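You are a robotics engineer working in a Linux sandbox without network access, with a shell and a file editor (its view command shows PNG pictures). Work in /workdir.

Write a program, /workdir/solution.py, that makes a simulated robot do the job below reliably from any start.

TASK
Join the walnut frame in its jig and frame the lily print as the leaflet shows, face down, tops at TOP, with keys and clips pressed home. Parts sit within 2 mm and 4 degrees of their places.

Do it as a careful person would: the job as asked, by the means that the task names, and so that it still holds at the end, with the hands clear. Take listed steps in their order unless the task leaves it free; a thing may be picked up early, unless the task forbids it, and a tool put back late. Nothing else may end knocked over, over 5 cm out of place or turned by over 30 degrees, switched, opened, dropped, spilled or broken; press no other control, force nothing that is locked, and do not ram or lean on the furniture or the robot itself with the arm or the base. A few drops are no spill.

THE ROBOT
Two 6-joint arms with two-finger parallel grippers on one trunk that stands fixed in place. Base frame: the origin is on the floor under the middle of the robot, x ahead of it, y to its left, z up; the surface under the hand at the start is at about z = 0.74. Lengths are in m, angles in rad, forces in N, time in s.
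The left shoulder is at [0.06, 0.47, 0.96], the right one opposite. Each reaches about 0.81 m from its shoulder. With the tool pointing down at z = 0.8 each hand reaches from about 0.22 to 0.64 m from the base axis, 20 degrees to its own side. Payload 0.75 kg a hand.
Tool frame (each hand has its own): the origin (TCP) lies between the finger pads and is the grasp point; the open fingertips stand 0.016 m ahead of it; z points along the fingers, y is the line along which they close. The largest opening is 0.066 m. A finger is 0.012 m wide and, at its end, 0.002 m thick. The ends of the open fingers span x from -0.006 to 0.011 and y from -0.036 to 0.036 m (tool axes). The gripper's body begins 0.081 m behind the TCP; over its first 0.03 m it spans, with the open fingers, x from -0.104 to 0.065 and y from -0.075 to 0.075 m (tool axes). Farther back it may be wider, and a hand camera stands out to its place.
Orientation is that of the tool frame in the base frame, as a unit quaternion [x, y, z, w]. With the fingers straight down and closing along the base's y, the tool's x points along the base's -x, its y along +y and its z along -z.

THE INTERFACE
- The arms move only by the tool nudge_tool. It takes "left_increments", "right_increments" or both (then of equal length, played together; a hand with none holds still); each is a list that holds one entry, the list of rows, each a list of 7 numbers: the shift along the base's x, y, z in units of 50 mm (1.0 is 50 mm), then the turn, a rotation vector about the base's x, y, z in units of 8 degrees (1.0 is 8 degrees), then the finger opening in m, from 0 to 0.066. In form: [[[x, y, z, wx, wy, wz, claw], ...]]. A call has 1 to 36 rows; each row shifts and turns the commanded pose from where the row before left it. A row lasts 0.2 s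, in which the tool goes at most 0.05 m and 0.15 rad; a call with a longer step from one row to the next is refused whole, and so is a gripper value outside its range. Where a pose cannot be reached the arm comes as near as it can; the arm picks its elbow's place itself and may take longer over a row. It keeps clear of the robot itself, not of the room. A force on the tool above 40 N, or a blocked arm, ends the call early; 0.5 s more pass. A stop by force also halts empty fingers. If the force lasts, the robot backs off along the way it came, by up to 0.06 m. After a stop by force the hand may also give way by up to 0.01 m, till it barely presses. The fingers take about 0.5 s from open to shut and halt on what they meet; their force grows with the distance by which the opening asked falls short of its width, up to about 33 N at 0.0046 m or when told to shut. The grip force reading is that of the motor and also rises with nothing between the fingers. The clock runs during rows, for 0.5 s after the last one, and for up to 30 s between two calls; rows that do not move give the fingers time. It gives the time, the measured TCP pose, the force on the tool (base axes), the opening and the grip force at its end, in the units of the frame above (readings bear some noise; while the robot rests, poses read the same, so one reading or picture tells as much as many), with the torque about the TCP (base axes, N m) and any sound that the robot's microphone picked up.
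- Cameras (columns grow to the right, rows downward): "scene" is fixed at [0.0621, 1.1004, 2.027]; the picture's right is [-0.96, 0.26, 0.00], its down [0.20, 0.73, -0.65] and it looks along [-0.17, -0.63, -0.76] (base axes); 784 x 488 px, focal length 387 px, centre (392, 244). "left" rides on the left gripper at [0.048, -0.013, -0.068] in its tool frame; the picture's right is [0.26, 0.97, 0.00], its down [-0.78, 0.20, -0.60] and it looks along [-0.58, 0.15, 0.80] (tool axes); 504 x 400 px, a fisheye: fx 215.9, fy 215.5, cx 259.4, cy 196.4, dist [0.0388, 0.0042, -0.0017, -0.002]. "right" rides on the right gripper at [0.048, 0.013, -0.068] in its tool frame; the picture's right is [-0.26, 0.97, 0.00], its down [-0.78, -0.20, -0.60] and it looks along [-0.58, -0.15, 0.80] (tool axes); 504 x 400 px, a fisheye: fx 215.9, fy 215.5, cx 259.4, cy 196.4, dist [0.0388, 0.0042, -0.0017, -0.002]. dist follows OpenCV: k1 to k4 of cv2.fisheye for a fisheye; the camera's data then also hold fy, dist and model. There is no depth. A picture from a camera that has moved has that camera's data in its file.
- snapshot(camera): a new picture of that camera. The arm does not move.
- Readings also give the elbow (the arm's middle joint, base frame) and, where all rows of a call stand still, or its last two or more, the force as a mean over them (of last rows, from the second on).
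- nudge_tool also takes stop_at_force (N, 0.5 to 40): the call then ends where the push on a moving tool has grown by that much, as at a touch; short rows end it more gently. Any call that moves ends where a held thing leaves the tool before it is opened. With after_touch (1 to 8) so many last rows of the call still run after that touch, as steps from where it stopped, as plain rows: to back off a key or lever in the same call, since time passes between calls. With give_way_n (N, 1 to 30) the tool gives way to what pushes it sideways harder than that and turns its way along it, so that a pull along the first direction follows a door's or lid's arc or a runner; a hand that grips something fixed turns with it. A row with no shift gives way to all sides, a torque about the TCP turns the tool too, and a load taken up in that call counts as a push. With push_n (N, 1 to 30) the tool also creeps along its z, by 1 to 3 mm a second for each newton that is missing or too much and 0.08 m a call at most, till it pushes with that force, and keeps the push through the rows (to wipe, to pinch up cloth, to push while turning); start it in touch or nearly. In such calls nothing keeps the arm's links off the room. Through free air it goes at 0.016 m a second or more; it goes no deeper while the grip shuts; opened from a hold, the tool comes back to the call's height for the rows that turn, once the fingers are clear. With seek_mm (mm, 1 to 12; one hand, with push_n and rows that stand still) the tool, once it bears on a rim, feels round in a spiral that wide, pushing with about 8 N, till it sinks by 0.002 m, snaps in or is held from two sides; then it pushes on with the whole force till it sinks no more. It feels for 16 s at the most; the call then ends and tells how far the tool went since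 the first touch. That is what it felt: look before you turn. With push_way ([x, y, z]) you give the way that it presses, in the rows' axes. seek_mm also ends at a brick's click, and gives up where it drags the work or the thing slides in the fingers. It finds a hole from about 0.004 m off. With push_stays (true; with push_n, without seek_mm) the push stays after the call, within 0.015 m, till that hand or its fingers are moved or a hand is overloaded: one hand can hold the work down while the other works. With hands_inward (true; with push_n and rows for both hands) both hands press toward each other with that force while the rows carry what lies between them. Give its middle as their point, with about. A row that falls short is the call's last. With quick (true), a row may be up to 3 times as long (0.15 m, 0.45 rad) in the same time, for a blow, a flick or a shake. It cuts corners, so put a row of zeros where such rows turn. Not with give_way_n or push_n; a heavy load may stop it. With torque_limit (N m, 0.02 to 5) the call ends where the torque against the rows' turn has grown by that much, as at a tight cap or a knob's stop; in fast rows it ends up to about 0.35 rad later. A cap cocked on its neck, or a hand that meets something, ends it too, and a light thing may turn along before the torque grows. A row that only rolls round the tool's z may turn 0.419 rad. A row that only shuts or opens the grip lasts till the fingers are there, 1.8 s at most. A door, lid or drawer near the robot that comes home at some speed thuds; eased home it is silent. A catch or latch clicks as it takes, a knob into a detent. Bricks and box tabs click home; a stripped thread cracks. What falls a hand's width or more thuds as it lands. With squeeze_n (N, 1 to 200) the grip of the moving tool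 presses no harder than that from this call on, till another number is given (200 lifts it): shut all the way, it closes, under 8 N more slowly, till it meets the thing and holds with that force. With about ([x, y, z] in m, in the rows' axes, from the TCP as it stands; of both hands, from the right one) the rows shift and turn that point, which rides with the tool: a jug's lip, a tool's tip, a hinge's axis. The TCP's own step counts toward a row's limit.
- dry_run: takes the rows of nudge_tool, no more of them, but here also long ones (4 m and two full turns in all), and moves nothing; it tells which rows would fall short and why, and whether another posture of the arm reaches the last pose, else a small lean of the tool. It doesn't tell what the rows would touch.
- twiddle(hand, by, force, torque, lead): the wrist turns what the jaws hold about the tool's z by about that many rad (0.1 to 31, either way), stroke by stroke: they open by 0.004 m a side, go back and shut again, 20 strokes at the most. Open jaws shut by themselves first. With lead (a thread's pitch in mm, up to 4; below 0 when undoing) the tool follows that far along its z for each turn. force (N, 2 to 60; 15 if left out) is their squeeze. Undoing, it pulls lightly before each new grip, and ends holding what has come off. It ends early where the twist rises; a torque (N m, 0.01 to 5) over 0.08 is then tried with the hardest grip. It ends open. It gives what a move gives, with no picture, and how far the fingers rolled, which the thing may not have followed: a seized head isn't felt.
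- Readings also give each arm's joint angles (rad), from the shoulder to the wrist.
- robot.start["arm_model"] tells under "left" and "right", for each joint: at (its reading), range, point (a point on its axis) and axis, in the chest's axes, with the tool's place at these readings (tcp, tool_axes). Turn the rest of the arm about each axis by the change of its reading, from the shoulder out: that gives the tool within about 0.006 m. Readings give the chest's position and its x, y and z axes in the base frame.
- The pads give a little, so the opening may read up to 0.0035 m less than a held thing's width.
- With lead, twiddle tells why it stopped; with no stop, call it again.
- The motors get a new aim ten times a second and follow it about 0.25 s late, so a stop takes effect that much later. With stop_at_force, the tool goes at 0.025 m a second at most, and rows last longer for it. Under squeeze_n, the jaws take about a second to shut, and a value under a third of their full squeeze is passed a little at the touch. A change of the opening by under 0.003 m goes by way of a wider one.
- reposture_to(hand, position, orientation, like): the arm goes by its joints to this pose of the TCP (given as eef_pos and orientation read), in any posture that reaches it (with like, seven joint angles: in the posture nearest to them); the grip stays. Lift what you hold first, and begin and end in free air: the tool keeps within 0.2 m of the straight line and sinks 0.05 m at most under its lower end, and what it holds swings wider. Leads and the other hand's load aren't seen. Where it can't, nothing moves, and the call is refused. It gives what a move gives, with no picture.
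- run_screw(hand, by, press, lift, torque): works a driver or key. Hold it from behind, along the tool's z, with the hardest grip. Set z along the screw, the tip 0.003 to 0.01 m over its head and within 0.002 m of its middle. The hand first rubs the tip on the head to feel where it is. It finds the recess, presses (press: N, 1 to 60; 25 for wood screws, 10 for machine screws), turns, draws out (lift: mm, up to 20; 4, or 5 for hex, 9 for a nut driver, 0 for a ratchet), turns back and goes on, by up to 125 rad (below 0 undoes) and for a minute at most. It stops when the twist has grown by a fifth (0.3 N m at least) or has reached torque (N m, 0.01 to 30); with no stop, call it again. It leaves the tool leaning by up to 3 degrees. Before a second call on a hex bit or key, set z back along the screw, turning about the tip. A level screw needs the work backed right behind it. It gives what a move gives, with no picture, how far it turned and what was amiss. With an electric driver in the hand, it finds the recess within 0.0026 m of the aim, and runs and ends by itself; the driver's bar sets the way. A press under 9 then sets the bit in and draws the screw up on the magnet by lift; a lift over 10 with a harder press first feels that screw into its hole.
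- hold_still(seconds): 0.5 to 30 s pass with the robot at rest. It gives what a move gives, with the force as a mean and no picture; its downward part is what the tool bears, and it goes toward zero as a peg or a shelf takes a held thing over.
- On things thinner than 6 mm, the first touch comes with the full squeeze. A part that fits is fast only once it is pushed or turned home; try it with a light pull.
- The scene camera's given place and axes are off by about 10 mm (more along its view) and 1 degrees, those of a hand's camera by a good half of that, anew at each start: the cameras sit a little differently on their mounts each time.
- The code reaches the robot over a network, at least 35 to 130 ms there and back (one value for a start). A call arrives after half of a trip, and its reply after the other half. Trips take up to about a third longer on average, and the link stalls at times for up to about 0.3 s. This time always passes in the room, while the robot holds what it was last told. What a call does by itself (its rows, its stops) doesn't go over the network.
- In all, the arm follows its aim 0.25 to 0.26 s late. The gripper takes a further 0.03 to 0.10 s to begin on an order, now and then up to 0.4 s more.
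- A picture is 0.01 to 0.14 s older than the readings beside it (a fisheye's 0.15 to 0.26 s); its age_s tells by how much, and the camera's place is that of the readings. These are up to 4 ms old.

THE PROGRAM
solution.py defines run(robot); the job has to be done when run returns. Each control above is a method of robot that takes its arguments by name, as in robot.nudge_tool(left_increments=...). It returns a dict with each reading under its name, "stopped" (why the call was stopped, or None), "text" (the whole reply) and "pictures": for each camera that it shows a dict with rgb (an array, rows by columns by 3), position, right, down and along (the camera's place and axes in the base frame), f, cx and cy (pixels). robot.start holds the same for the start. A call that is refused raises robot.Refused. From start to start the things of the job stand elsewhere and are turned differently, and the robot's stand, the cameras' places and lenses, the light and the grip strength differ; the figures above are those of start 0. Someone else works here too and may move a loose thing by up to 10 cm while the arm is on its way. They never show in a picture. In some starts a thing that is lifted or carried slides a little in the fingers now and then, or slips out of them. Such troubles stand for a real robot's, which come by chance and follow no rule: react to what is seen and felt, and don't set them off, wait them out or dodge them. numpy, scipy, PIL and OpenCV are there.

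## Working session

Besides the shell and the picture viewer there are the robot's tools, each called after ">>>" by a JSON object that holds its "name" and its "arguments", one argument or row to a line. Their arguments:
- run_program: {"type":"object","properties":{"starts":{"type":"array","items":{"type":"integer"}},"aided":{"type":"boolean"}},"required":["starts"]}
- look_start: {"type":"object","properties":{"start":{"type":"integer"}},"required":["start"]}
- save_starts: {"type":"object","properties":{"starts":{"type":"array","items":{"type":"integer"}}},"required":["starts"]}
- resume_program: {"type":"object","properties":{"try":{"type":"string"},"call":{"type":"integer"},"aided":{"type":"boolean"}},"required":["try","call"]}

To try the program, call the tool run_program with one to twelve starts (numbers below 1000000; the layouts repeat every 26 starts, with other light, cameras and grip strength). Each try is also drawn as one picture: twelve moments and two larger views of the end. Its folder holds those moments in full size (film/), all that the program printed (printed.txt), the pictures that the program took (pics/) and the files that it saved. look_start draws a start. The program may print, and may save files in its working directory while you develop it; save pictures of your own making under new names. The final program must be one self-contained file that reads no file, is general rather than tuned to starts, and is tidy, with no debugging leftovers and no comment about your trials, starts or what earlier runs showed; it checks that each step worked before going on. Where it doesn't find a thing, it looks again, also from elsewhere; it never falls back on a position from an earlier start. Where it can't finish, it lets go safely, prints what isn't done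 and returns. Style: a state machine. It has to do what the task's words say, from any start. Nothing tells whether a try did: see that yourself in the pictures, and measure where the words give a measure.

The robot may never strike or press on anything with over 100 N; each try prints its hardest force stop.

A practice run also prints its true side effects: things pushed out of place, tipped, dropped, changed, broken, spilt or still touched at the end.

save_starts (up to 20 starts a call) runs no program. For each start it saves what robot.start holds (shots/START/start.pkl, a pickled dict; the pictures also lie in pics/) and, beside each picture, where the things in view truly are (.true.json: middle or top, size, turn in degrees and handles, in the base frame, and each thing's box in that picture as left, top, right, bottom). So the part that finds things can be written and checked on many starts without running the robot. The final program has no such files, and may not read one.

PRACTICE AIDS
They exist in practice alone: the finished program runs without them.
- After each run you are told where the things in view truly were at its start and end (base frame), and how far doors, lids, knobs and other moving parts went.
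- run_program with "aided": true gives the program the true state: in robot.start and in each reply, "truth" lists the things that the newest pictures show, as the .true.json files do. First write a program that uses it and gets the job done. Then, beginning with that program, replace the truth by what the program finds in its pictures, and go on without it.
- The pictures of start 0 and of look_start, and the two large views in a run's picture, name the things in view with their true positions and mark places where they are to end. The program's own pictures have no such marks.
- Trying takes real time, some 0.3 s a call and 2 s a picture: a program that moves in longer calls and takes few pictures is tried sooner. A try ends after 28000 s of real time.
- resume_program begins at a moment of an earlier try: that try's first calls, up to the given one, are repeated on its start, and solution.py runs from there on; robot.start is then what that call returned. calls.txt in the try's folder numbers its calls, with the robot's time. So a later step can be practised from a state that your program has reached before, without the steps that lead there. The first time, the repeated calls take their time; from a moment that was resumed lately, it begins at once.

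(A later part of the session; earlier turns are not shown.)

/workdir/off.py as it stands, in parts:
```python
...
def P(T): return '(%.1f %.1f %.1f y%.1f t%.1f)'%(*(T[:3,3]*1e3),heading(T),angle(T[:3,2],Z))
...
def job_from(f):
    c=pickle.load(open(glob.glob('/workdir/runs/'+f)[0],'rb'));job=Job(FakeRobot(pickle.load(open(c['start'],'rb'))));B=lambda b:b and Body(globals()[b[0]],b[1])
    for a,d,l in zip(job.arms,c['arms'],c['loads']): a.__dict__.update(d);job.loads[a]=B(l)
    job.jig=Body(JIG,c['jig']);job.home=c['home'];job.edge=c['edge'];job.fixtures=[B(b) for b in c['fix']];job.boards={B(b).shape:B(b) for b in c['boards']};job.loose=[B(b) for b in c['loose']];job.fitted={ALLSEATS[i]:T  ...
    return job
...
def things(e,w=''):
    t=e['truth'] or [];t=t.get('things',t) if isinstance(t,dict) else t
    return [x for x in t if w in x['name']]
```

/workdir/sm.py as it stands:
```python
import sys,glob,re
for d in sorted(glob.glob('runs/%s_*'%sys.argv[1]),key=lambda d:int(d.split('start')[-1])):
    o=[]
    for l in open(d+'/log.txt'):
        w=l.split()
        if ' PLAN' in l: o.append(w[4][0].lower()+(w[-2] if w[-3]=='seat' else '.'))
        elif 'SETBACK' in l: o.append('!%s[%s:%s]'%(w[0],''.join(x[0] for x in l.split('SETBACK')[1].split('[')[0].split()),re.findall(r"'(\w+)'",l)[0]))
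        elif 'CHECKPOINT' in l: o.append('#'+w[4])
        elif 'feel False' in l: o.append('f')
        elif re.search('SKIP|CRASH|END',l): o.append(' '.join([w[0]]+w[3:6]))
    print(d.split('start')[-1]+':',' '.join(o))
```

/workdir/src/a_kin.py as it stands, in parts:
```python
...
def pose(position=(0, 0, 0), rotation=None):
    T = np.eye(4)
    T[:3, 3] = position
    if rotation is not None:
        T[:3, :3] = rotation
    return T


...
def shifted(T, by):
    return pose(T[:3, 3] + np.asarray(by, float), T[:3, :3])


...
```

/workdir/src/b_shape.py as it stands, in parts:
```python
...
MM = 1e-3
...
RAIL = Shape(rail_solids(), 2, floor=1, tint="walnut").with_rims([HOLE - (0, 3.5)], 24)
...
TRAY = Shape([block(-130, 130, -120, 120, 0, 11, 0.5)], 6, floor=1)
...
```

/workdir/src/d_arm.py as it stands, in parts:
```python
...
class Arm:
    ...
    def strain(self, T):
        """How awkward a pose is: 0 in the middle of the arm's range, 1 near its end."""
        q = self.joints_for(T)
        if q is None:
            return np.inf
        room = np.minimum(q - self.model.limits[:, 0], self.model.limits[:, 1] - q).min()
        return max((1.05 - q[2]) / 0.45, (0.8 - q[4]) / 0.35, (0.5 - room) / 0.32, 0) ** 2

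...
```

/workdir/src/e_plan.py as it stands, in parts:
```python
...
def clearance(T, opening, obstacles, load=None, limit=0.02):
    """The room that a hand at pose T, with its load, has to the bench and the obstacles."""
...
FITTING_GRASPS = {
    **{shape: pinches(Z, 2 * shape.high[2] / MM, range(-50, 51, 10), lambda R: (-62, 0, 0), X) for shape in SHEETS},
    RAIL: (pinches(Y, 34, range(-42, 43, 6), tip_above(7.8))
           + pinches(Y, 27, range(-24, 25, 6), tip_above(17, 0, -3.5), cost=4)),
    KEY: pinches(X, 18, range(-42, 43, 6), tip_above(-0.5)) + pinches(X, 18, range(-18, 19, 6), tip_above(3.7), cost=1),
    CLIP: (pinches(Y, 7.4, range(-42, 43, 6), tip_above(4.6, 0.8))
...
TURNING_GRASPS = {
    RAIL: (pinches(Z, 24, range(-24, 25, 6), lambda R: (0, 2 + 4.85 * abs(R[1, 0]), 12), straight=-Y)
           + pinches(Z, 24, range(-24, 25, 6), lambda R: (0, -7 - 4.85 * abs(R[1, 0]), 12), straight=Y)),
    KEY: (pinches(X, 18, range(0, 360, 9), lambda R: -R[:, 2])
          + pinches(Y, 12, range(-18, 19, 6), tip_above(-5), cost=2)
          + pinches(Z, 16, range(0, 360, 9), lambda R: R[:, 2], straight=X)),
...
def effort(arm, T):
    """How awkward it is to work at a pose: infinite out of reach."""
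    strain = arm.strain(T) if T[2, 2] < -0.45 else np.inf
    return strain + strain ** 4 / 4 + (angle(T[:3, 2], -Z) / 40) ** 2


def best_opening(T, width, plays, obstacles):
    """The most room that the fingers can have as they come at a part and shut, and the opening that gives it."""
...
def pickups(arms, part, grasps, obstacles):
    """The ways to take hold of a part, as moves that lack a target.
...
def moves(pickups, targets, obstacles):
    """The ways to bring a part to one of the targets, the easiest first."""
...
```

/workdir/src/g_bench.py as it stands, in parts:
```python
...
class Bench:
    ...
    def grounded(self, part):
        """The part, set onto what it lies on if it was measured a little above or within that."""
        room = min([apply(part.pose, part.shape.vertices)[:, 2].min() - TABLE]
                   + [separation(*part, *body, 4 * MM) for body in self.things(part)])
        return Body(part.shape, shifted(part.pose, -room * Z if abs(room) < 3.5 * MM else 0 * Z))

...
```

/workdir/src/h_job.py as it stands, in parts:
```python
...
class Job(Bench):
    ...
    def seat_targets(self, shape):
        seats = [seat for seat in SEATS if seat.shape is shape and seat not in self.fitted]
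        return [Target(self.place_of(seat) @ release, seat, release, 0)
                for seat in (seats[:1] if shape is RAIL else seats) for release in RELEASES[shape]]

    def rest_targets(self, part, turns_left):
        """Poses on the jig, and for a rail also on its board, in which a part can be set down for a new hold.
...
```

>>> {"name": "run_program", "arguments": {
  "starts": [42,47,49,33,45,28,32,44,46,27,50,37],
  "aided": true
}}

```text
start 42: the program ran to its end; ended at 1554 s after 827 calls; force stops 0; side effects: none; picture: runs/035_start42/film.png
truly, at the start (base frame, m): mitred rail middle [0.496, -0.275, 0.763], turned 5.0 degrees; mitred rail middle [0.501, -0.334, 0.763], turned 5.0 degrees; mitred rail middle [0.507, -0.394, 0.763], turned 5.0 degrees; mitred rail middle [0.603, -0.474, 0.763], turned 177.0 degrees; acrylic pane middle [0.547, 0.249, 0.831], turned -90.0 degrees; lily pond print middle [0.61, 0.249, 0.831], turned -90.0 degrees; hardboard back middle [0.676, 0.249, 0.831], turned -90.0 degrees; dovetail key middle [0.381, 0.415, 0.748], turned -72.0 degrees; retaining clip middle [0.44, 0.426, 0.747], turned -18.0 degrees; dovetail key middle [0.368, 0.294, 0.748], turned -28.0 degrees; retaining clip middle [0.478, 0.274, 0.761], turned -90.0 degrees; dovetail key middle [0.378, 0.249, 0.748], turned 88.0 degrees; retaining clip middle [0.478, 0.224, 0.761], turned -90.0 degrees; dovetail key middle [0.366, 0.156, 0.748], turned -146.0 degrees; retaining clip middle [0.478, 0.174, 0.761], turned -90.0 degrees; squaring jig middle [0.55, -0.066, 0.755], turned -90.0 degrees
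truly, at the end (base frame, m): mitred rail middle [0.543, -0.157, 0.769], turned -4.0 degrees; mitred rail middle [0.639, -0.072, 0.769], turned 86.0 degrees; mitred rail middle [0.459, -0.061, 0.769], turned -94.0 degrees; mitred rail middle [0.555, 0.024, 0.769], turned 176.0 degrees; lily pond print middle [0.548, -0.066, 0.776], turned -94.0 degrees; hardboard back middle [0.548, -0.066, 0.78], turned -94.0 degrees; dovetail key middle [0.646, 0.019, 0.773], turned -94.0 degrees; retaining clip middle [0.544, -0.152, 0.783], turned -4.0 degrees; dovetail key middle [0.464, 0.03, 0.773], turned 176.0 degrees; retaining clip middle [0.555, 0.019, 0.783], turned 177.0 degrees; dovetail key middle [0.452, -0.152, 0.773], turned 87.0 degrees; retaining clip middle [0.634, -0.072, 0.783], turned 86.0 degrees; dovetail key middle [0.635, -0.164, 0.773], turned 176.0 degrees; retaining clip middle [0.464, -0.061, 0.783], turned -93.0 degrees; moulding board middle [0.504, -0.364, 0.745], turned -85.0 degrees; sheet board middle [0.508, 0.251, 0.756], turned -89.0 degrees

start 47: the program ran to its end; ended at 1381 s after 778 calls; force stops 0; side effects: none; picture: runs/035_start47/film.png
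truly, at the start (base frame, m): mitred rail middle [0.488, -0.222, 0.763], turned 5.0 degrees; mitred rail middle [0.493, -0.281, 0.763], turned 5.0 degrees; mitred rail middle [0.575, -0.395, 0.763], turned -166.0 degrees; mitred rail middle [0.49, -0.519, 0.752], turned 163.0 degrees; acrylic pane middle [0.497, 0.299, 0.831], turned -90.0 degrees; lily pond print middle [0.56, 0.299, 0.831], turned -90.0 degrees; hardboard back middle [0.626, 0.299, 0.831], turned -90.0 degrees; dovetail key middle [0.381, 0.425, 0.748], turned -91.0 degrees; retaining clip middle [0.433, 0.432, 0.745], turned 112.0 degrees; dovetail key middle [0.301, 0.313, 0.748], turned 178.0 degrees; retaining clip middle [0.428, 0.324, 0.761], turned -90.0 degrees; dovetail key middle [0.37, 0.254, 0.759], turned 152.0 degrees; retaining clip middle [0.428, 0.274, 0.761], turned -90.0 degrees; dovetail key middle [0.311, 0.175, 0.748], turned -132.0 degrees; retaining clip middle [0.456, 0.176, 0.747], turned 53.0 degrees; squaring jig middle [0.5, -0.016, 0.755], turned -90.0 degrees
truly, at the end (base frame, m): mitred rail middle [0.593, -0.039, 0.769], turned 91.0 degrees; mitred rail middle [0.504, -0.13, 0.769], turned 0.0 degrees; mitred rail middle [0.502, 0.051, 0.769], turned -179.0 degrees; mitred rail middle [0.413, -0.041, 0.769], turned -89.0 degrees; lily pond print middle [0.502, -0.039, 0.776], turned -89.0 degrees; hardboard back middle [0.502, -0.04, 0.78], turned -89.0 degrees; dovetail key middle [0.595, -0.131, 0.773], turned -179.0 degrees; retaining clip middle [0.588, -0.039, 0.783], turned 91.0 degrees; dovetail key middle [0.41, 0.051, 0.773], turned -179.0 degrees; retaining clip middle [0.502, 0.046, 0.783], turned -180.0 degrees; dovetail key middle [0.412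, -0.132, 0.773], turned 91.0 degrees; retaining clip middle [0.504, -0.125, 0.783], turned 0.0 degrees; dovetail key middle [0.594, 0.052, 0.773], turned -90.0 degrees; retaining clip middle [0.418, -0.041, 0.783], turned -90.0 degrees; moulding board middle [0.496, -0.311, 0.745], turned -85.0 degrees; sheet board middle [0.495, 0.299, 0.756], turned -90.0 degrees

start 49: the program ran to its end; ended at 1524 s after 842 calls; force stops 0; side effects: none; picture: runs/035_start49/film.png
truly, at the start (base frame, m): mitred rail middle [0.527, -0.259, 0.763], turned -13.0 degrees; mitred rail middle [0.528, -0.349, 0.763], turned -18.0 degrees; mitred rail middle [0.51, -0.406, 0.763], turned -18.0 degrees; mitred rail middle [0.459, -0.475, 0.763], turned 176.0 degrees; acrylic pane middle [0.547, 0.249, 0.831], turned -90.0 degrees; lily pond print middle [0.61, 0.249, 0.831], turned -90.0 degrees; hardboard back middle [0.676, 0.249, 0.831], turned -90.0 degrees; dovetail key middle [0.348, 0.362, 0.748], turned -21.0 degrees; retaining clip middle [0.452, 0.374, 0.747], turned 73.0 degrees; dovetail key middle [0.42, 0.274, 0.759], turned -45.0 degrees; retaining clip middle [0.513, 0.265, 0.756], turned -27.0 degrees; dovetail key middle [0.373, 0.213, 0.748], turned -99.0 degrees; retaining clip middle [0.518, 0.2, 0.758], turned -91.0 degrees; dovetail key middle [0.359, 0.149, 0.748], turned 153.0 degrees; retaining clip middle [0.447, 0.118, 0.747], turned -20.0 degrees; squaring jig middle [0.55, -0.066, 0.755], turned -90.0 degrees
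truly, at the end (base frame, m): mitred rail middle [0.558, 0.017, 0.769], turned 177.0 degrees; mitred rail middle [0.549, -0.164, 0.769], turned -3.0 degrees; mitred rail middle [0.463, -0.069, 0.769], turned -93.0 degrees; mitred rail middle [0.644, -0.078, 0.769], turned 87.0 degrees; hardboard back middle [0.553, -0.074, 0.78], turned -93.0 degrees; dovetail key middle [0.458, -0.16, 0.773], turned -92.0 degrees; retaining clip middle [0.468, -0.069, 0.783], turned -92.0 degrees; retaining clip middle [0.639, -0.078, 0.783], turned 88.0 degrees; dovetail key middle [0.64, -0.17, 0.773], turned -3.0 degrees; retaining clip middle [0.549, -0.159, 0.783], turned -3.0 degrees; dovetail key middle [0.649, 0.013, 0.773], turned 87.0 degrees; moulding board middle [0.519, -0.377, 0.745], turned -108.0 degrees; sheet board middle [0.506, 0.25, 0.756], turned -89.0 degrees

start 33: the program ran to its end; ended at 1866 s after 1012 calls; force stops 0; side effects: none; picture: runs/035_start33/film.png
truly, at the start (base frame, m): mitred rail middle [0.545, -0.291, 0.763], turned 0.0 degrees; mitred rail middle [0.565, -0.231, 0.752], turned -1.0 degrees; mitred rail middle [0.539, -0.556, 0.752], turned 12.0 degrees; mitred rail middle [0.493, -0.407, 0.763], turned -10.0 degrees; acrylic pane middle [0.547, 0.249, 0.831], turned -90.0 degrees; lily pond print middle [0.61, 0.249, 0.831], turned -90.0 degrees; hardboard back middle [0.676, 0.249, 0.831], turned -90.0 degrees; dovetail key middle [0.346, 0.36, 0.748], turned -178.0 degrees; retaining clip middle [0.43, 0.416, 0.747], turned 96.0 degrees; dovetail key middle [0.362, 0.26, 0.748], turned -162.0 degrees; retaining clip middle [0.517, 0.299, 0.758], turned -128.0 degrees; dovetail key middle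 [0.409, 0.244, 0.759], turned -155.0 degrees; retaining clip middle [0.478, 0.224, 0.761], turned -90.0 degrees; dovetail key middle [0.42, 0.174, 0.759], turned -45.0 degrees; retaining clip middle [0.478, 0.174, 0.761], turned -90.0 degrees; squaring jig middle [0.55, -0.066, 0.755], turned -90.0 degrees
truly, at the end (base frame, m): mitred rail middle [0.547, -0.158, 0.769], turned -3.0 degrees; mitred rail middle [0.555, 0.023, 0.769], turned 177.0 degrees; mitred rail middle [0.461, -0.063, 0.769], turned -93.0 degrees; mitred rail middle [0.641, -0.072, 0.769], turned 87.0 degrees; hardboard back middle [0.55, -0.067, 0.78], turned -93.0 degrees; dovetail key middle [0.647, 0.02, 0.773], turned -93.0 degrees; retaining clip middle [0.547, -0.153, 0.783], turned -2.0 degrees; dovetail key middle [0.464, 0.028, 0.773], turned 178.0 degrees; retaining clip middle [0.637, -0.071, 0.783], turned 87.0 degrees; dovetail key middle [0.455, -0.154, 0.773], turned -93.0 degrees; dovetail key middle [0.638, -0.163, 0.773], turned -3.0 degrees; retaining clip middle [0.466, -0.063, 0.783], turned -92.0 degrees; moulding board middle [0.545, -0.381, 0.745], turned -90.0 degrees; sheet board middle [0.508, 0.241, 0.756], turned -89.0 degrees

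start 45: the program ran to its end; ended at 1560 s after 842 calls; force stops 0; side effects: none; picture: runs/035_start45/film.png
truly, at the start (base frame, m): mitred rail middle [0.548, -0.323, 0.763], turned -4.0 degrees; mitred rail middle [0.532, -0.585, 0.752], turned 174.0 degrees; mitred rail middle [0.54, -0.443, 0.763], turned -4.0 degrees; mitred rail middle [0.536, -0.503, 0.763], turned -4.0 degrees; acrylic pane middle [0.547, 0.199, 0.831], turned -90.0 degrees; lily pond print middle [0.61, 0.199, 0.831], turned -90.0 degrees; hardboard back middle [0.676, 0.199, 0.831], turned -90.0 degrees; dovetail key middle [0.377, 0.346, 0.748], turned 49.0 degrees; retaining clip middle [0.478, 0.274, 0.761], turned -90.0 degrees; dovetail key middle [0.367, 0.241, 0.746], turned -76.0 degrees; retaining clip middle [0.507, 0.208, 0.761], turned 88.0 degrees; dovetail key middle [0.397, 0.192, 0.759], turned 155.0 degrees; retaining clip middle [0.478, 0.174, 0.761], turned -90.0 degrees; dovetail key middle [0.444, 0.107, 0.759], turned -30.0 degrees; retaining clip middle [0.516, 0.096, 0.756], turned 139.0 degrees; squaring jig middle [0.55, -0.116, 0.755], turned -90.0 degrees
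truly, at the end (base frame, m): mitred rail middle [0.547, -0.21, 0.769], turned -1.0 degrees; mitred rail middle [0.459, -0.118, 0.769], turned -91.0 degrees; mitred rail middle [0.64, -0.122, 0.769], turned 89.0 degrees; mitred rail middle [0.552, -0.029, 0.769], turned 179.0 degrees; hardboard back middle [0.549, -0.12, 0.78], turned -91.0 degrees; dovetail key middle [0.46, -0.026, 0.773], turned 179.0 degrees; dovetail key middle [0.456, -0.209, 0.773], turned -92.0 degrees; retaining clip middle [0.635, -0.122, 0.783], turned 89.0 degrees; dovetail key middle [0.643, -0.031, 0.773], turned -92.0 degrees; retaining clip middle [0.464, -0.118, 0.783], turned -92.0 degrees; dovetail key middle [0.639, -0.214, 0.773], turned 179.0 degrees; retaining clip middle [0.548, -0.205, 0.783], turned -3.0 degrees; moulding board middle [0.542, -0.413, 0.745], turned -94.0 degrees; sheet board middle [0.493, 0.205, 0.756], turned -97.0 degrees

start 28: the program ran to its end; ended at 1539 s after 865 calls; force stops 0; side effects: none; picture: runs/035_start28/film.png
truly, at the start (base frame, m): mitred rail middle [0.526, -0.292, 0.763], turned 162.0 degrees; mitred rail middle [0.536, -0.372, 0.763], turned -3.0 degrees; mitred rail middle [0.534, -0.432, 0.763], turned -3.0 degrees; mitred rail middle [0.554, -0.543, 0.758], turned -172.0 degrees; acrylic pane middle [0.554, 0.256, 0.831], turned -92.0 degrees; lily pond print middle [0.617, 0.254, 0.831], turned -92.0 degrees; hardboard back middle [0.684, 0.252, 0.831], turned -92.0 degrees; dovetail key middle [0.344, 0.373, 0.748], turned 148.0 degrees; retaining clip middle [0.504, 0.38, 0.747], turned -141.0 degrees; dovetail key middle [0.375, 0.286, 0.746], turned -83.0 degrees; retaining clip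 middle [0.487, 0.283, 0.761], turned -92.0 degrees; dovetail key middle [0.375, 0.224, 0.746], turned 81.0 degrees; retaining clip middle [0.485, 0.233, 0.761], turned -92.0 degrees; dovetail key middle [0.428, 0.151, 0.759], turned 99.0 degrees; retaining clip middle [0.514, 0.194, 0.761], turned 42.0 degrees; squaring jig middle [0.55, -0.066, 0.755], turned -90.0 degrees
truly, at the end (base frame, m): mitred rail middle [0.641, -0.075, 0.769], turned 88.0 degrees; mitred rail middle [0.548, -0.162, 0.769], turned -2.0 degrees; mitred rail middle [0.46, -0.069, 0.769], turned -92.0 degrees; mitred rail middle [0.554, 0.019, 0.769], turned 178.0 degrees; hardboard back middle [0.55, -0.072, 0.78], turned -92.0 degrees; dovetail key middle [0.462, 0.023, 0.773], turned -2.0 degrees; retaining clip middle [0.465, -0.069, 0.783], turned -92.0 degrees; dovetail key middle [0.456, -0.16, 0.773], turned 88.0 degrees; dovetail key middle [0.639, -0.166, 0.773], turned -2.0 degrees; retaining clip middle [0.548, -0.157, 0.783], turned -2.0 degrees; dovetail key middle [0.645, 0.017, 0.773], turned -92.0 degrees; retaining clip middle [0.636, -0.075, 0.783], turned 88.0 degrees; moulding board middle [0.535, -0.402, 0.745], turned -93.0 degrees; sheet board middle [0.517, 0.258, 0.756], turned -90.0 degrees

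start 32: the program ran to its end; ended at 2276 s after 1252 calls; force stops 0; side effects: none; picture: runs/035_start32/film.png
truly, at the start (base frame, m): mitred rail middle [0.623, -0.215, 0.763], turned 2.0 degrees; mitred rail middle [0.626, -0.275, 0.763], turned 2.0 degrees; mitred rail middle [0.628, -0.335, 0.763], turned 2.0 degrees; mitred rail middle [0.555, -0.51, 0.752], turned -16.0 degrees; acrylic pane middle [0.545, 0.299, 0.831], turned -90.0 degrees; lily pond print middle [0.61, 0.299, 0.831], turned -90.0 degrees; hardboard back middle [0.677, 0.299, 0.831], turned -90.0 degrees; dovetail key middle [0.425, 0.421, 0.748], turned -37.0 degrees; retaining clip middle [0.479, 0.374, 0.761], turned -90.0 degrees; dovetail key middle [0.42, 0.324, 0.759], turned -45.0 degrees; retaining clip middle [0.514, 0.33, 0.758], turned -111.0 degrees; dovetail key middle [0.446, 0.278, 0.759], turned 134.0 degrees; retaining clip middle [0.512, 0.252, 0.761], turned 100.0 degrees; dovetail key middle [0.366, 0.171, 0.746], turned -151.0 degrees; retaining clip middle [0.473, 0.179, 0.747], turned -60.0 degrees; squaring jig middle [0.55, -0.016, 0.755], turned -90.0 degrees
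truly, at the end (base frame, m): mitred rail middle [0.556, 0.071, 0.769], turned 178.0 degrees; mitred rail middle [0.549, -0.11, 0.769], turned -2.0 degrees; mitred rail middle [0.643, -0.023, 0.769], turned 88.0 degrees; mitred rail middle [0.462, -0.016, 0.769], turned -92.0 degrees; acrylic pane middle [0.552, -0.019, 0.776], turned -92.0 degrees; lily pond print middle [0.61, 0.299, 0.831], turned -90.0 degrees; hardboard back middle [0.677, 0.299, 0.831], turned -90.0 degrees; dovetail key middle [0.457, -0.108, 0.773], turned 88.0 degrees; retaining clip middle [0.479, 0.374, 0.761], turned -90.0 degrees; retaining clip middle [0.518, 0.339, 0.756], turned 47.0 degrees; dovetail key middle [0.464, 0.075, 0.773], turned -2.0 degrees; retaining clip middle [0.512, 0.252, 0.761], turned 100.0 degrees; retaining clip middle [0.473, 0.179, 0.747], turned -60.0 degrees; sheet board middle [0.545, 0.299, 0.756], turned -90.0 degrees; moulding board middle [0.627, -0.305, 0.745], turned -88.0 degrees

start 44: the program ran to its end; ended at 1619 s after 869 calls; force stops 0; side effects: none; picture: runs/035_start44/film.png
truly, at the start (base frame, m): mitred rail middle [0.498, -0.26, 0.763], turned 5.0 degrees; mitred rail middle [0.503, -0.319, 0.763], turned 5.0 degrees; mitred rail middle [0.508, -0.379, 0.763], turned 5.0 degrees; mitred rail middle [0.536, -0.516, 0.76], turned -78.0 degrees; acrylic pane middle [0.508, 0.255, 0.831], turned -89.0 degrees; lily pond print middle [0.572, 0.256, 0.831], turned -89.0 degrees; hardboard back middle [0.638, 0.257, 0.831], turned -89.0 degrees; dovetail key middle [0.29, 0.308, 0.748], turned -120.0 degrees; retaining clip middle [0.435, 0.368, 0.753], turned 10.0 degrees; dovetail key middle [0.327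, 0.275, 0.746], turned -151.0 degrees; retaining clip middle [0.44, 0.279, 0.761], turned -89.0 degrees; dovetail key middle [0.318, 0.193, 0.748], turned 26.0 degrees; retaining clip middle [0.486, 0.184, 0.756], turned 160.0 degrees; dovetail key middle [0.389, 0.097, 0.748], turned -95.0 degrees; retaining clip middle [0.423, 0.11, 0.745], turned 12.0 degrees; squaring jig middle [0.5, -0.066, 0.755], turned -90.0 degrees
truly, at the end (base frame, m): mitred rail middle [0.599, -0.073, 0.769], turned 88.0 degrees; mitred rail middle [0.505, -0.16, 0.769], turned -2.0 degrees; mitred rail middle [0.512, 0.021, 0.769], turned 178.0 degrees; mitred rail middle [0.418, -0.066, 0.769], turned -92.0 degrees; hardboard back middle [0.508, -0.069, 0.78], turned -92.0 degrees; dovetail key middle [0.421, 0.026, 0.773], turned -3.0 degrees; retaining clip middle [0.423, -0.066, 0.783], turned -92.0 degrees; dovetail key middle [0.597, -0.165, 0.773], turned 178.0 degrees; retaining clip middle [0.512, 0.016, 0.783], turned 178.0 degrees; dovetail key middle [0.414, -0.157, 0.773], turned -92.0 degrees; retaining clip middle [0.594, -0.073, 0.783], turned 88.0 degrees; dovetail key middle [0.603, 0.018, 0.773], turned -92.0 degrees; retaining clip middle [0.505, -0.155, 0.783], turned -2.0 degrees; moulding board middle [0.506, -0.349, 0.745], turned -85.0 degrees; sheet board middle [0.507, 0.255, 0.756], turned -89.0 degrees

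start 46: the program ran to its end; ended at 1628 s after 872 calls; force stops 0; side effects: none; picture: runs/035_start46/film.png
truly, at the start (base frame, m): mitred rail middle [0.511, -0.281, 0.763], turned -169.0 degrees; mitred rail middle [0.467, -0.377, 0.763], turned 22.0 degrees; mitred rail middle [0.489, -0.433, 0.763], turned 22.0 degrees; mitred rail middle [0.557, -0.531, 0.758], turned 32.0 degrees; acrylic pane middle [0.447, 0.249, 0.831], turned -90.0 degrees; lily pond print middle [0.51, 0.249, 0.831], turned -90.0 degrees; hardboard back middle [0.576, 0.249, 0.831], turned -90.0 degrees; dovetail key middle [0.338, 0.375, 0.748], turned 4.0 degrees; retaining clip middle [0.4, 0.388, 0.747], turned -180.0 degrees; dovetail key middle [0.275, 0.269, 0.748], turned 97.0 degrees; retaining clip middle [0.418, 0.279, 0.758], turned 160.0 degrees; dovetail key middle [0.307, 0.221, 0.759], turned 156.0 degrees; retaining clip middle [0.378, 0.224, 0.761], turned -90.0 degrees; dovetail key middle [0.265, 0.181, 0.748], turned 129.0 degrees; retaining clip middle [0.401, 0.165, 0.761], turned 78.0 degrees; squaring jig middle [0.45, -0.066, 0.755], turned -90.0 degrees
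truly, at the end (base frame, m): mitred rail middle [0.452, -0.161, 0.769], turned -1.0 degrees; mitred rail middle [0.455, 0.02, 0.769], turned 179.0 degrees; mitred rail middle [0.363, -0.069, 0.769], turned -91.0 degrees; mitred rail middle [0.544, -0.072, 0.769], turned 89.0 degrees; lily pond print middle [0.453, -0.07, 0.776], turned -91.0 degrees; hardboard back middle [0.454, -0.071, 0.78], turned -91.0 degrees; dovetail key middle [0.36, -0.161, 0.773], turned -91.0 degrees; retaining clip middle [0.368, -0.069, 0.783], turned -91.0 degrees; dovetail key middle [0.363, 0.022, 0.773], turned -1.0 degrees; retaining clip middle [0.455, 0.015, 0.783], turned 179.0 degrees; dovetail key middle [0.543, -0.164, 0.773], turned 179.0 degrees; retaining clip middle [0.452, -0.156, 0.783], turned -1.0 degrees; dovetail key middle [0.546, 0.019, 0.773], turned 89.0 degrees; retaining clip middle [0.539, -0.072, 0.783], turned 89.0 degrees; moulding board middle [0.478, -0.405, 0.745], turned -68.0 degrees; sheet board middle [0.445, 0.249, 0.756], turned -90.0 degrees

start 27: the program ran to its end; ended at 511 s after 289 calls; force stops 0; side effects: none; picture: runs/035_start27/film.png
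truly, at the start (base frame, m): mitred rail middle [0.456, -0.275, 0.763], turned -171.0 degrees; mitred rail middle [0.539, -0.334, 0.763], turned 10.0 degrees; mitred rail middle [0.481, -0.489, 0.763], turned 104.0 degrees; mitred rail middle [0.632, -0.502, 0.759], turned -11.0 degrees; acrylic pane middle [0.547, 0.249, 0.831], turned -90.0 degrees; lily pond print middle [0.61, 0.249, 0.831], turned -90.0 degrees; hardboard back middle [0.676, 0.249, 0.831], turned -90.0 degrees; dovetail key middle [0.425, 0.369, 0.748], turned 121.0 degrees; retaining clip middle [0.488, 0.37, 0.749], turned 119.0 degrees; dovetail key middle [0.355, 0.304, 0.748], turned -57.0 degrees; retaining clip middle [0.478, 0.274, 0.761], turned -90.0 degrees; dovetail key middle [0.425, 0.256, 0.759], turned -131.0 degrees; retaining clip middle [0.478, 0.224, 0.761], turned -90.0 degrees; dovetail key middle [0.454, 0.126, 0.748], turned -27.0 degrees; retaining clip middle [0.5, 0.113, 0.747], turned -161.0 degrees; squaring jig middle [0.55, -0.066, 0.755], turned -90.0 degrees
truly, at the end (base frame, m): mitred rail middle [0.48, -0.304, 0.763], turned -171.0 degrees; mitred rail middle [0.54, -0.334, 0.763], turned 10.0 degrees; mitred rail middle [0.463, -0.069, 0.769], turned -91.0 degrees; mitred rail middle [0.634, -0.514, 0.752], turned -10.0 degrees; acrylic pane middle [0.547, 0.249, 0.831], turned -90.0 degrees; lily pond print middle [0.61, 0.249, 0.831], turned -90.0 degrees; hardboard back middle [0.676, 0.249, 0.831], turned -90.0 degrees; dovetail key middle [0.425, 0.369, 0.748], turned 121.0 degrees; retaining clip middle [0.488, 0.37, 0.749], turned 119.0 degrees; dovetail key middle [0.355, 0.304, 0.748], turned -57.0 degrees; retaining clip middle [0.478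, 0.274, 0.761], turned -90.0 degrees; dovetail key middle [0.425, 0.256, 0.759], turned -131.0 degrees; retaining clip middle [0.478, 0.224, 0.761], turned -90.0 degrees; dovetail key middle [0.454, 0.126, 0.748], turned -27.0 degrees; retaining clip middle [0.5, 0.113, 0.747], turned -161.0 degrees; moulding board middle [0.545, -0.364, 0.745], turned -80.0 degrees
Gave up: there is no way to take hold of a part. Not done: rail x 3, key x 4, pane x 1, print x 1, back x 1, clip x 4.

start 50: the program ran to its end; ended at 1840 s after 1015 calls; force stops 0; side effects: none; picture: runs/035_start50/film.png
truly, at the start (base frame, m): mitred rail middle [0.654, -0.198, 0.758], turned -3.0 degrees; mitred rail middle [0.545, -0.301, 0.763], turned 0.0 degrees; mitred rail middle [0.545, -0.361, 0.763], turned 0.0 degrees; mitred rail middle [0.512, -0.505, 0.759], turned 115.0 degrees; acrylic pane middle [0.547, 0.299, 0.831], turned -90.0 degrees; lily pond print middle [0.61, 0.299, 0.831], turned -90.0 degrees; hardboard back middle [0.676, 0.299, 0.831], turned -90.0 degrees; dovetail key middle [0.366, 0.386, 0.748], turned -28.0 degrees; retaining clip middle [0.494, 0.446, 0.749], turned -178.0 degrees; dovetail key middle [0.42, 0.324, 0.759], turned -45.0 degrees; retaining clip middle [0.507, 0.315, 0.761], turned 63.0 degrees; dovetail key middle [0.433, 0.243, 0.759], turned 177.0 degrees; retaining clip middle [0.516, 0.268, 0.758], turned -18.0 degrees; dovetail key middle [0.449, 0.161, 0.748], turned -107.0 degrees; retaining clip middle [0.483, 0.196, 0.761], turned -8.0 degrees; squaring jig middle [0.55, -0.016, 0.755], turned -90.0 degrees
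truly, at the end (base frame, m): mitred rail middle [0.542, -0.108, 0.769], turned -4.0 degrees; mitred rail middle [0.639, -0.024, 0.769], turned 86.0 degrees; mitred rail middle [0.458, -0.011, 0.769], turned -94.0 degrees; mitred rail middle [0.555, 0.073, 0.769], turned 176.0 degrees; lily pond print middle [0.548, -0.017, 0.776], turned -94.0 degrees; hardboard back middle [0.548, -0.018, 0.78], turned -94.0 degrees; dovetail key middle [0.451, -0.102, 0.773], turned -94.0 degrees; retaining clip middle [0.543, -0.103, 0.783], turned -4.0 degrees; dovetail key middle [0.463, 0.08, 0.773], turned 176.0 degrees; retaining clip middle [0.634, -0.023, 0.783], turned 85.0 degrees; retaining clip middle [0.463, -0.011, 0.783], turned -93.0 degrees; dovetail key middle [0.646, 0.067, 0.773], turned -94.0 degrees; retaining clip middle [0.554, 0.068, 0.783], turned 176.0 degrees; sheet board middle [0.506, 0.299, 0.756], turned -89.0 degrees; moulding board middle [0.545, -0.331, 0.745], turned -90.0 degrees

start 37: the program ran to its end; ended at 1676 s after 898 calls; force stops 0; side effects: none; picture: runs/035_start37/film.png
truly, at the start (base frame, m): mitred rail middle [0.445, -0.277, 0.763], turned 7.0 degrees; mitred rail middle [0.452, -0.337, 0.763], turned 7.0 degrees; mitred rail middle [0.46, -0.396, 0.763], turned 7.0 degrees; mitred rail middle [0.457, -0.555, 0.752], turned -30.0 degrees; acrylic pane middle [0.506, 0.25, 0.831], turned -89.0 degrees; lily pond print middle [0.569, 0.251, 0.831], turned -89.0 degrees; hardboard back middle [0.635, 0.251, 0.831], turned -89.0 degrees; dovetail key middle [0.395, 0.397, 0.748], turned 3.0 degrees; dovetail key middle [0.335, 0.266, 0.748], turned -31.0 degrees; retaining clip middle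 [0.437, 0.274, 0.761], turned -89.0 degrees; dovetail key middle [0.307, 0.206, 0.748], turned 3.0 degrees; retaining clip middle [0.438, 0.224, 0.761], turned -89.0 degrees; dovetail key middle [0.321, 0.154, 0.749], turned 86.0 degrees; retaining clip middle [0.444, 0.12, 0.745], turned -151.0 degrees; squaring jig middle [0.5, -0.066, 0.755], turned -90.0 degrees; moulding board middle [0.456, -0.366, 0.745], turned -83.0 degrees
truly, at the end (base frame, m): mitred rail middle [0.497, -0.158, 0.769], turned -3.0 degrees; mitred rail middle [0.592, -0.073, 0.769], turned 87.0 degrees; mitred rail middle [0.506, 0.022, 0.769], turned 177.0 degrees; mitred rail middle [0.411, -0.063, 0.769], turned -93.0 degrees; lily pond print middle [0.501, -0.068, 0.776], turned -93.0 degrees; hardboard back middle [0.501, -0.069, 0.78], turned -93.0 degrees; dovetail key middle [0.405, -0.155, 0.773], turned 87.0 degrees; dovetail key middle [0.414, 0.028, 0.773], turned 177.0 degrees; retaining clip middle [0.416, -0.064, 0.783], turned -93.0 degrees; retaining clip middle [0.506, 0.017, 0.783], turned 177.0 degrees; dovetail key middle [0.597, 0.018, 0.773], turned -93.0 degrees; retaining clip middle [0.587, -0.073, 0.783], turned 88.0 degrees; moulding board middle [0.456, -0.366, 0.745], turned -83.0 degrees; sheet board middle [0.504, 0.25, 0.756], turned -89.0 degrees
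```

```bash
cd /workdir; python3 sm.py 035
```

```text
27: #0 r0 #1 #n1 !196[tinwtthoap:fetch] #n2 !209[tinwtthoap:fetch] #n3 !253[tinwtthoap:fetch] #n4 !263[tinwtthoap:fetch] #n5 !275[tinwtthoap:fetch] #n6 !323[tinwtthoap:fetch] #n7 !334[tinwtthoap:fetch] #n8 !346[tinwtthoap:fetch] #n9 !392[tinwtthoap:fetch] #n10 !402[tinwtthoap:fetch] !417[apinwiw:study] #n11 !444[tinwtthoap:fetch] #n12 !487[tinwtthoap:fetch] 511 END 1
28: #0 r0 #1 r1 #2 r2 #3 r3 #4 k4 #5 k. k7 #6 k. k6 #7 k. k5 #8 p8 #9 p9 #10 b10 #11 c12 #12 c11 #13 c. c14 #14 c. !1416[apinitfaisb:track_load] c13 #15 1538 END 15
32: #0 r0 #1 r. r1 r1 #2 r. r2 #3 r3 #4 k4 #5 k. k7 #6 k. k5 !815[aphstfitf:hover] k5 #7 k. k. k. k. k. k. k. k. k. k. k. k. k. 1535 SKIP KEY p8 !1914[asdnsitf:bed_sheet] !2239[asdnsitf:bed_sheet] 2276 END 7
33: #0 r0 #1 r. r1 r1 #2 r2 #3 r3 #4 !481[apinwiw:study] k4 #5 k. k7 #6 k. k6 #7 k. k5 #8 p8 #9 p9 #10 b10 #11 c12 #12 c11 #13 #n1 !1341[tinwtthoap:fetch] c. c14 #14 #n2 !1475[tinwtthoap:fetch] c. !1513[tfhmsotwtap:grip] #n3 !1546[tinwtthoap:fetch] c. !1600[apinitfaisb:track_load] c13 !1655[apinitfaisb:track_load] !1659[apinitfaisb:track_load] c13 f !1744[aphstfitf:hover] c13 #15 1866 END 15
37: #0 r0 #1 r1 #2 r2 #3 r3 #4 k4 #5 k. k. k7 #6 k. k6 #7 k. k. k. k5 #8 p8 #9 p9 #10 b10 #11 c12 #12 c11 !1296[apinh:secure] c11 #13 c. c14 #14 c. !1512[apinitfaisb:track_load] c. c13 #15 1676 END 15
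42: #0 r0 #1 r1 #2 r2 #3 r3 #4 k4 #5 k. k7 #6 k. k6 #7 k. k5 #8 p8 #9 p9 #10 b10 #11 c12 #12 c11 #13 c. c14 #14 c. c13 #15 1554 END 15
44: #0 r0 #1 r1 #2 r2 #3 r3 #4 k4 #5 k. k7 f #6 k. k6 #7 k5 k5 #8 p8 #9 p9 #10 b10 #11 c12 #12 c11 #13 c. c14 #14 c. !1381[tfhmsotwtap:grip] c. !1408[tfhmsotwtap:grip] c. !1447[apinitfaisb:track_load] c13 !1502[aphstfitf:hover] c13 #15 1619 END 15
45: #0 r0 #1 r1 #2 r2 #3 r3 #4 !339[apinwiw:study] k4 #5 k. k7 #6 k. k6 f #7 k. k5 #8 p8 #9 p9 #10 b10 #11 c12 #12 c11 !1207[tfhmsotwtap:grip] c11 #13 c. c14 #14 c. c13 #15 1560 END 15
46: #0 r0 #1 r1 #2 r. r2 #3 r3 #4 k4 #5 k. k7 #6 k. k6 #7 k. k5 #8 p8 #9 p9 #10 b10 #11 c12 #12 c11 #13 c. c14 #14 c. c13 f !1514[aphstfitf:hover] c13 #15 1628 END 15
47: #0 r0 #1 r1 #2 r2 #3 r3 #4 k4 #5 k. k7 #6 k. k6 #7 k. k5 #8 p8 #9 p9 #10 b10 #11 c12 #12 c13 #13 c11 #14 c. c14 #15 1382 END 15
49: #0 r0 #1 r1 #2 r2 #3 r3 #4 k4 #5 k. k7 #6 k. k6 #7 !687[apinwiw:study] k5 k5 #8 p8 #9 p9 #10 b10 #11 c12 #12 c11 #13 c. c14 #14 c. c. c13 #15 1524 END 15
50: #0 r0 #1 r. r1 r1 #2 r. r2 #3 r3 #4 k4 #5 k. k7 #6 k. k6 #7 k. k5 #8 p8 #9 p9 #10 b10 #11 c. c14 #12 c12 #13 c. c11 !1456[apinh:secure] c11 #14 c. c13 f f !1741[apinh:secure] c13 #15 1840 END 15
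```

```bash
cd /workdir; cut -c1-170 runs/035_start27/log.txt | grep -v CHECKPOINT | head -70; cat sf.py | head -40
```

```text
  88 c47 v21 FOUND RAIL [[489, -486, 761], [641, -498, 754], [546, -330, 760], [475, -269, 758]]
 114 c58 v26 FOUND KEY [[429, 260, 759], [427, 373, 748], [459, 132, 746]]
 114 c58 v26 FOUND CLIP [[504, 124, 747], [483, 229, 760], [482, 279, 760], [490, 374, 751]]
 125 c64 v28   f45 study RAIL 0.8 785 [-0.5 0.3 0.2|-0.1 -0.8 -0.3]
 125 c64 v28 PLAN RAIL (488.1 -485.8 748.7 y104.2 t0.5) right cost 0.81 w 34/50 lean 12>12 seat 0 0.3s
 131 c67 v29   f46 <lambda> RAIL 0.69 336 [0.5 0.7 -0.1|0.6 0.3 0.4]
 136 c70 v29   grip 33.3
 147 c74 v30   f47 track_jig JIG 0.76 70 [-1.4 1.4 0.0|0.0 -0.0 -0.0]
 149 c76 v31   f48 track_jig JIG 0.79 94 [0.1 -0.4 0.0|0.0 0.0 -0.0]
 160 c84 v32   misfit [0.6 0.3 -0.3|0.1 -0.3 0.2]
 169 c90 v33   f49 track_jig JIG 0.66 56 [5.0 -4.9 -0.0|0.0 0.0 -0.9]
 172 c92 v34   f50 track_jig JIG 0.65 74 [-0.1 -0.2 0.0|-0.0 0.0 0.1]
 181 c98 v35   misfit [0.7 -0.7 -0.5|-0.1 -0.1 0.1]
 189 c102 v36   f51 track_jig JIG 0.64 218 [3.7 0.5 -0.0|-0.0 0.0 -0.2]
 189 c102 v36   f52 check_rail RAIL 0.75 295 [0.3 -0.4 0.0|-0.0 0.0 0.1]
 196 c107 v38   f53 study RAIL 0.75 671 [-1.9 0.3 1.0|0.7 0.0 -0.0]
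 196 c107 v38 NOPLAN RAIL (639.0 -496.7 743.4 y-10.9 t6.0)
 196 c107 v38 SETBACK there is no way to take hold of a part ['fetch', 'pick', 'run']
 209 c115 v41   f54 study RAIL 0.67 1026 [0.3 -0.1 -0.2|0.4 0.0 0.1]
 209 c115 v41 NOPLAN RAIL (546.6 -329.9 747.8 y10.1 t0.6)
 209 c115 v41 SETBACK there is no way to take hold of a part ['fetch', 'pick', 'run']
 222 c123 v44 FOUND RAIL [[475, -269, 758], [639, -498, 755], [545, -329, 763]]
 235 c129 v47   f62 study RAIL 0.63 1057 [-5.9 -3.6 -0.7|-4.4 -0.2 -0.7]
 235 c129 v47 NOPLAN RAIL (468.6 -272.1 745.8 y-171.2 t3.7)
 247 c135 v47   touch 5.83
 253 c139 v47 SETBACK there is no way to take hold of a part ['fetch', 'pick', 'run']
 263 c147 v50   f63 study RAIL 0.72 1092 [0.1 -0.1 0.4|0.1 -0.1 -0.1]
 263 c147 v50 NOPLAN RAIL (639.1 -496.8 743.8 y-11.0 t6.1)
 263 c147 v50 SETBACK there is no way to take hold of a part ['fetch', 'pick', 'run']
 275 c155 v53   f64 study RAIL 0.67 1056 [1.5 -0.7 -2.5|0.3 -1.2 0.3]
 275 c155 v53 NOPLAN RAIL (546.0 -330.6 748.6 y10.2 t2.2)
 275 c155 v53 SETBACK there is no way to take hold of a part ['fetch', 'pick', 'run']
 290 c163 v56 FOUND RAIL [[450, -282, 758], [640, -498, 756], [541, -329, 764]]
 305 c169 v59   f72 study RAIL 0.71 978 [-11.1 -2.0 3.6|1.8 -0.4 0.1]
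 305 c169 v59 NOPLAN RAIL (439.4 -284.6 749.4 y-171.1 t1.9)
 317 c175 v59   touch 1.99
 323 c179 v59 SETBACK there is no way to take hold of a part ['fetch', 'pick', 'run']
 334 c187 v62   f73 study RAIL 0.74 1072 [-0.3 0.1 -0.2|-0.1 0.1 0.1]
 334 c187 v62 NOPLAN RAIL (638.9 -496.6 743.6 y-10.9 t6.0)
 334 c187 v62 SETBACK there is no way to take hold of a part ['fetch', 'pick', 'run']
 346 c195 v65   f74 study RAIL 0.64 1100 [5.6 -0.6 -2.8|0.5 -0.4 -0.1]
 346 c195 v65 NOPLAN RAIL (546.1 -330.6 748.8 y10.1 t2.1)
 346 c195 v65 SETBACK there is no way to take hold of a part ['fetch', 'pick', 'run']
 360 c203 v68 FOUND RAIL [[460, -284, 761], [639, -498, 756], [481, -276, 762]]
 376 c209 v71   f82 study RAIL 0.66 1041 [8.5 7.1 0.1|1.2 0.0 1.1]
 376 c209 v71 NOPLAN RAIL (468.8 -277.4 749.5 y-170.0 t0.7)
 386 c215 v71   touch 1.84
 392 c219 v71 SETBACK there is no way to take hold of a part ['fetch', 'pick', 'run']
 402 c227 v74   f83 study RAIL 0.72 1039 [-0.3 -1.0 -0.5|-1.7 0.4 0.0]
 402 c227 v74 NOPLAN RAIL (638.5 -497.7 743.1 y-11.0 t4.7)
 402 c227 v74 SETBACK there is no way to take hold of a part ['fetch', 'pick', 'run']
 417 c235 v77   f84 study RAIL 0.41 826 [-5.0 13.7 13.2|24.8 4.3 0.1]
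 417 c235 v77 SETBACK a part is not where it was ['study', 'fetch', 'pick']
 429 c243 v80 FOUND RAIL [[479, -295, 762], [639, -499, 755], [536, -290, 759]]
 444 c249 v83   f92 study RAIL 0.76 1108 [7.8 -3.9 -1.4|0.0 -0.2 -0.5]
 444 c249 v83 NOPLAN RAIL (487.1 -299.5 748.1 y-170.5 t0.8)
 444 c249 v83 SETBACK there is no way to take hold of a part ['fetch', 'pick', 'run']
 454 c257 v86 FOUND RAIL [[639, -499, 755], [536, -290, 759], [504, -297, 754]]
 467 c263 v89   f100 study RAIL 0.72 1109 [0.4 2.5 1.2|6.6 -1.3 -0.2]
 467 c263 v89 NOPLAN RAIL (638.9 -495.2 744.3 y-10.9 t10.7)
 481 c270 v89   touch 2.0
 487 c274 v89 SETBACK there is no way to take hold of a part ['fetch', 'pick', 'run']
 491 c276 v90   f101 track_jig JIG 0.67 306 [1.0 -0.7 -0.1|0.0 0.0 0.2]
 511 c289 v90 END 1
from off import *
# usage: sf.py run scale cols fit[+fit]... (v12 = bare view; suffix z = zoom)
def fits(run):
    f=open(glob.glob(f'runs/{run}')[0]+'/fits.pkl','rb');L=[]
    while 1:
        try: L.append(pickle.load(f))
        except Exception: return L
if __name__=='__main__':
    run=sys.argv[1];L=load(run);F=fits(run);sc=float(sys.argv[2]);ims=[];size=(int(504*sc),int(400*sc))
    for a in sys.argv[4:]:
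        if '_' in a: run=a;L=load(run);F=fits(run);continue
        z=1+a.count('z');a=a.replace('z','')
        if a[0]=='v': v=view(L[int(a[1:])]);ims.append(draw(v,[],sc*z,size,apply(v.tool,TIP),text=a) if z>1 else draw(v,[],sc,text=a)[:size[1],:size[0]]);continue
        fs=[F[int(i)] for i in a.split('+')];v=view(L[fs[0]['views'][-1]]);B=[(globals()[f['shape']] if f['shape'] else SOCKETS[KEY if f['pose'][2,3]<.776 else CLIP],f['pose']) for f in fs]
        ims.append(draw(v,B,sc*z,size if z>1 else None,text=a)[:size[1],:size[0]])
    grid(ims,int(sys.argv[3]))
```

```bash
cd /workdir; python3 sf.py 035_start27 1 3 v18 v19 53 54 62 v90; cat > t78.py <<'EOF'
from off import *
for n in (1,2,3):
    job=job_from('035_start27/ck_n%d.pkl'%n);part=[b for b in job.loose if b.shape is RAIL][-1];ob=job.things(part);print(P(part.pose),P(job.grounded(part).pose),P(job.jig.pose),P(job.boards[TRAY].pose) if TRAY in job.boards else None)
    ly=job.grounded(part);arm=job.right;o=[]
    for g in FITTING_GRASPS[RAIL]:
        T=ly.pose@g.tool
        o.append('%.0f:%.1f/%.1f/%.1f'%(g.width*1e3,effort(arm,T),arm.strain(shifted(T,.04*Z)),best_opening(T,g.width,np.array([8,5,3,2])*MM,ob)[0]*1e3))
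    print(' '.join(x for x in o if not x.split(':')[1].startswith('inf')))
    pk=list(pickups(job.arms,ly,FITTING_GRASPS[RAIL],ob));print(len(pk),[round(m.cost,1) for m in pk])
    pk=list(pickups(job.arms,ly,FITTING_GRASPS[RAIL]+TURNING_GRASPS[RAIL],ob));rt=list(job.rest_targets(part,0));print(len(pk),len(rt),len(list(islice(moves(pk,rt,ob),50))))
    print([ '%.0f:%.1f/%.1f'%(g.width*1e3,effort(arm,t.pose@g.tool),clearance(t.pose@g.tool,g.width+6*MM,ob,limit=MM)*1e3) for t in job.seat_targets(RAIL) for g in FITTING_GRASPS[RAIL] if effort(arm,t.pose@g.tool)<99])
EOF
python3 t78.py
```

```text
(639.0 -496.7 743.4 y-10.9 t6.0) (639.0 -496.7 743.4 y-10.9 t6.0) (531.4 -63.7 740.0 y-0.6 t0.0) (551.6 -358.7 738.2 y10.2 t0.5)
34:3.1/0.9/6.1 34:0.8/0.2/5.9 34:0.3/0.0/6.1 34:0.3/0.1/6.3 34:0.7/0.4/6.4 34:2.2/1.0/6.5 34:3.9/1.5/6.6 34:4.8/1.7/6.7 34:5.6/1.9/6.6 27:0.7/0.2/8.0 27:0.2/0.0/8.0 27:0.3/0.1/8.0 27:0.6/0.3/8.0 27:1.9/0.9/8.0 27:5.5/1.8/8.0
12 [np.float64(3.4), np.float64(1.1), np.float64(0.6), np.float64(0.7), np.float64(1.0), np.float64(2.5), np.float64(4.2), np.float64(5.0), np.float64(4.5), np.float64(4.5), np.float64(4.9), np.float64(6.2)]
12 41 50
[]
(546.6 -329.9 747.8 y10.1 t0.6) (546.6 -329.9 750.6 y10.1 t0.6) (531.4 -63.7 740.0 y-0.6 t0.0) (551.6 -358.7 738.2 y10.2 t0.5)
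34:6.3/1.3/8.0 34:1.2/0.4/8.0 34:0.3/0.0/8.0 34:0.0/0.0/8.0 34:0.0/0.0/8.0 34:0.1/0.0/8.0 34:0.4/0.1/8.0 34:1.1/0.5/8.0 34:3.9/1.2/8.0 34:1.4/1.1/8.0 34:2.1/1.3/8.0 34:2.8/1.5/8.0 34:3.5/1.7/8.0 34:4.2/1.8/8.0 34:4.7/1.8/8.0 34:5.1/1.9/8.0 34:5.3/1.9/8.0 27:5.0/1.1/8.0 27:1.1/0.4/8.0 27:0.3/0.0/8.0 27:0.0/0.0/8.0 27:0.0/0.0/8.0 27:0.1/0.0/8.0 27:0.4/0.1/8.0 27:0.9/0.4/8.0 27:3.2/1.1/8.0 27:6.4/1.3/8.0 27:1.5/1.2/8.0 27:2.3/1.4/8.0 27:3.1/1.6/8.0 27:3.9/1.7/8.0 27:4.5/1.8/8.0 27:5.0/1.9/8.0 27:5.4/1.9/8.0 27:5.7/1.9/8.0
25 [np.float64(6.6), np.float64(1.5), np.float64(0.6), np.float64(0.3), np.float64(0.3), np.float64(0.4), np.float64(0.7), np.float64(1.3), np.float64(1.7), np.float64(2.3), np.float64(3.1), np.float64(3.8), np.float64(9.3), np.float64(5.3), np.float64(4.5), np.float64(4.3), np.float64(4.3), np.float64(4.3), np.float64(4.6), np.float64(5.2), np.float64(7.4), np.float64(10.7), np.float64(5.8), np.float64(6.6), np.float64(7.4)]
25 70 50
[]
(468.6 -272.1 745.8 y-171.2 t3.7) (468.6 -272.1 745.8 y-171.2 t3.7) (531.4 -63.7 740.0 y-0.6 t0.0) (551.6 -358.7 738.2 y10.2 t0.5)
34:2.9/0.8/2.8 34:1.3/0.6/2.8 34:1.1/0.6/2.6 34:0.8/0.6/2.6 34:0.6/0.5/2.8 34:0.4/0.4/2.8 34:0.2/0.2/2.8 34:0.1/0.1/2.9 34:0.5/0.1/2.9 34:1.6/0.6/2.9 34:5.1/1.2/2.9 34:2.9/1.6/2.8 34:4.1/1.1/2.8 34:1.6/0.5/2.8 34:0.8/0.2/2.8 34:0.4/0.0/2.6 34:0.1/0.0/2.8 34:0.0/0.0/2.8 34:0.0/0.0/2.8 34:0.1/0.0/2.9 34:0.4/0.1/2.8 34:1.4/0.5/2.9 34:4.4/1.1/2.9 34:3.2/1.7/2.8 27:1.0/0.6/8.0 27:0.8/0.5/8.0 27:0.6/0.5/8.0 27:0.4/0.4/8.0 27:0.2/0.2/8.0 27:0.1/0.1/8.0 27:0.4/0.1/8.0 27:1.3/0.4/8.0 27:3.9/1.0/8.0 27:0.8/0.1/8.0 27:0.3/0.0/8.0 27:0.1/0.0/8.0 27:0.0/0.0/8.0 27:0.0/0.0/8.0 27:0.0/0.0/8.0 27:0.4/0.1/8.0 27:1.1/0.4/8.0 27:3.4/1.0/8.0
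41 [np.float64(3.6), np.float64(2.1), np.float64(1.9), np.float64(1.6), np.float64(1.3), np.float64(1.1), np.float64(0.9), np.float64(0.8), np.float64(1.2), np.float64(2.3), np.float64(5.8), np.float64(3.6), np.float64(2.3), np.float64(1.5), np.float64(1.1), np.float64(0.9), np.float64(0.7), np.float64(0.7), np.float64(0.8), np.float64(1.1), np.float64(2.1), np.float64(5.1), np.float64(3.9), np.float64(5.3), np.float64(5.1), np.float64(4.8), np.float64(4.6), np.float64(4.5), np.float64(4.3), np.float64(4.7), np.float64(5.5), np.float64(8.1), np.float64(5.0), np.float64(4.6), np.float64(4.4), np.float64(4.3), np.float64(4.3), np.float64(4.3), np.float64(4.6), np.float64(5.4), np.float64(7.6)]
41 26 50
[]
```

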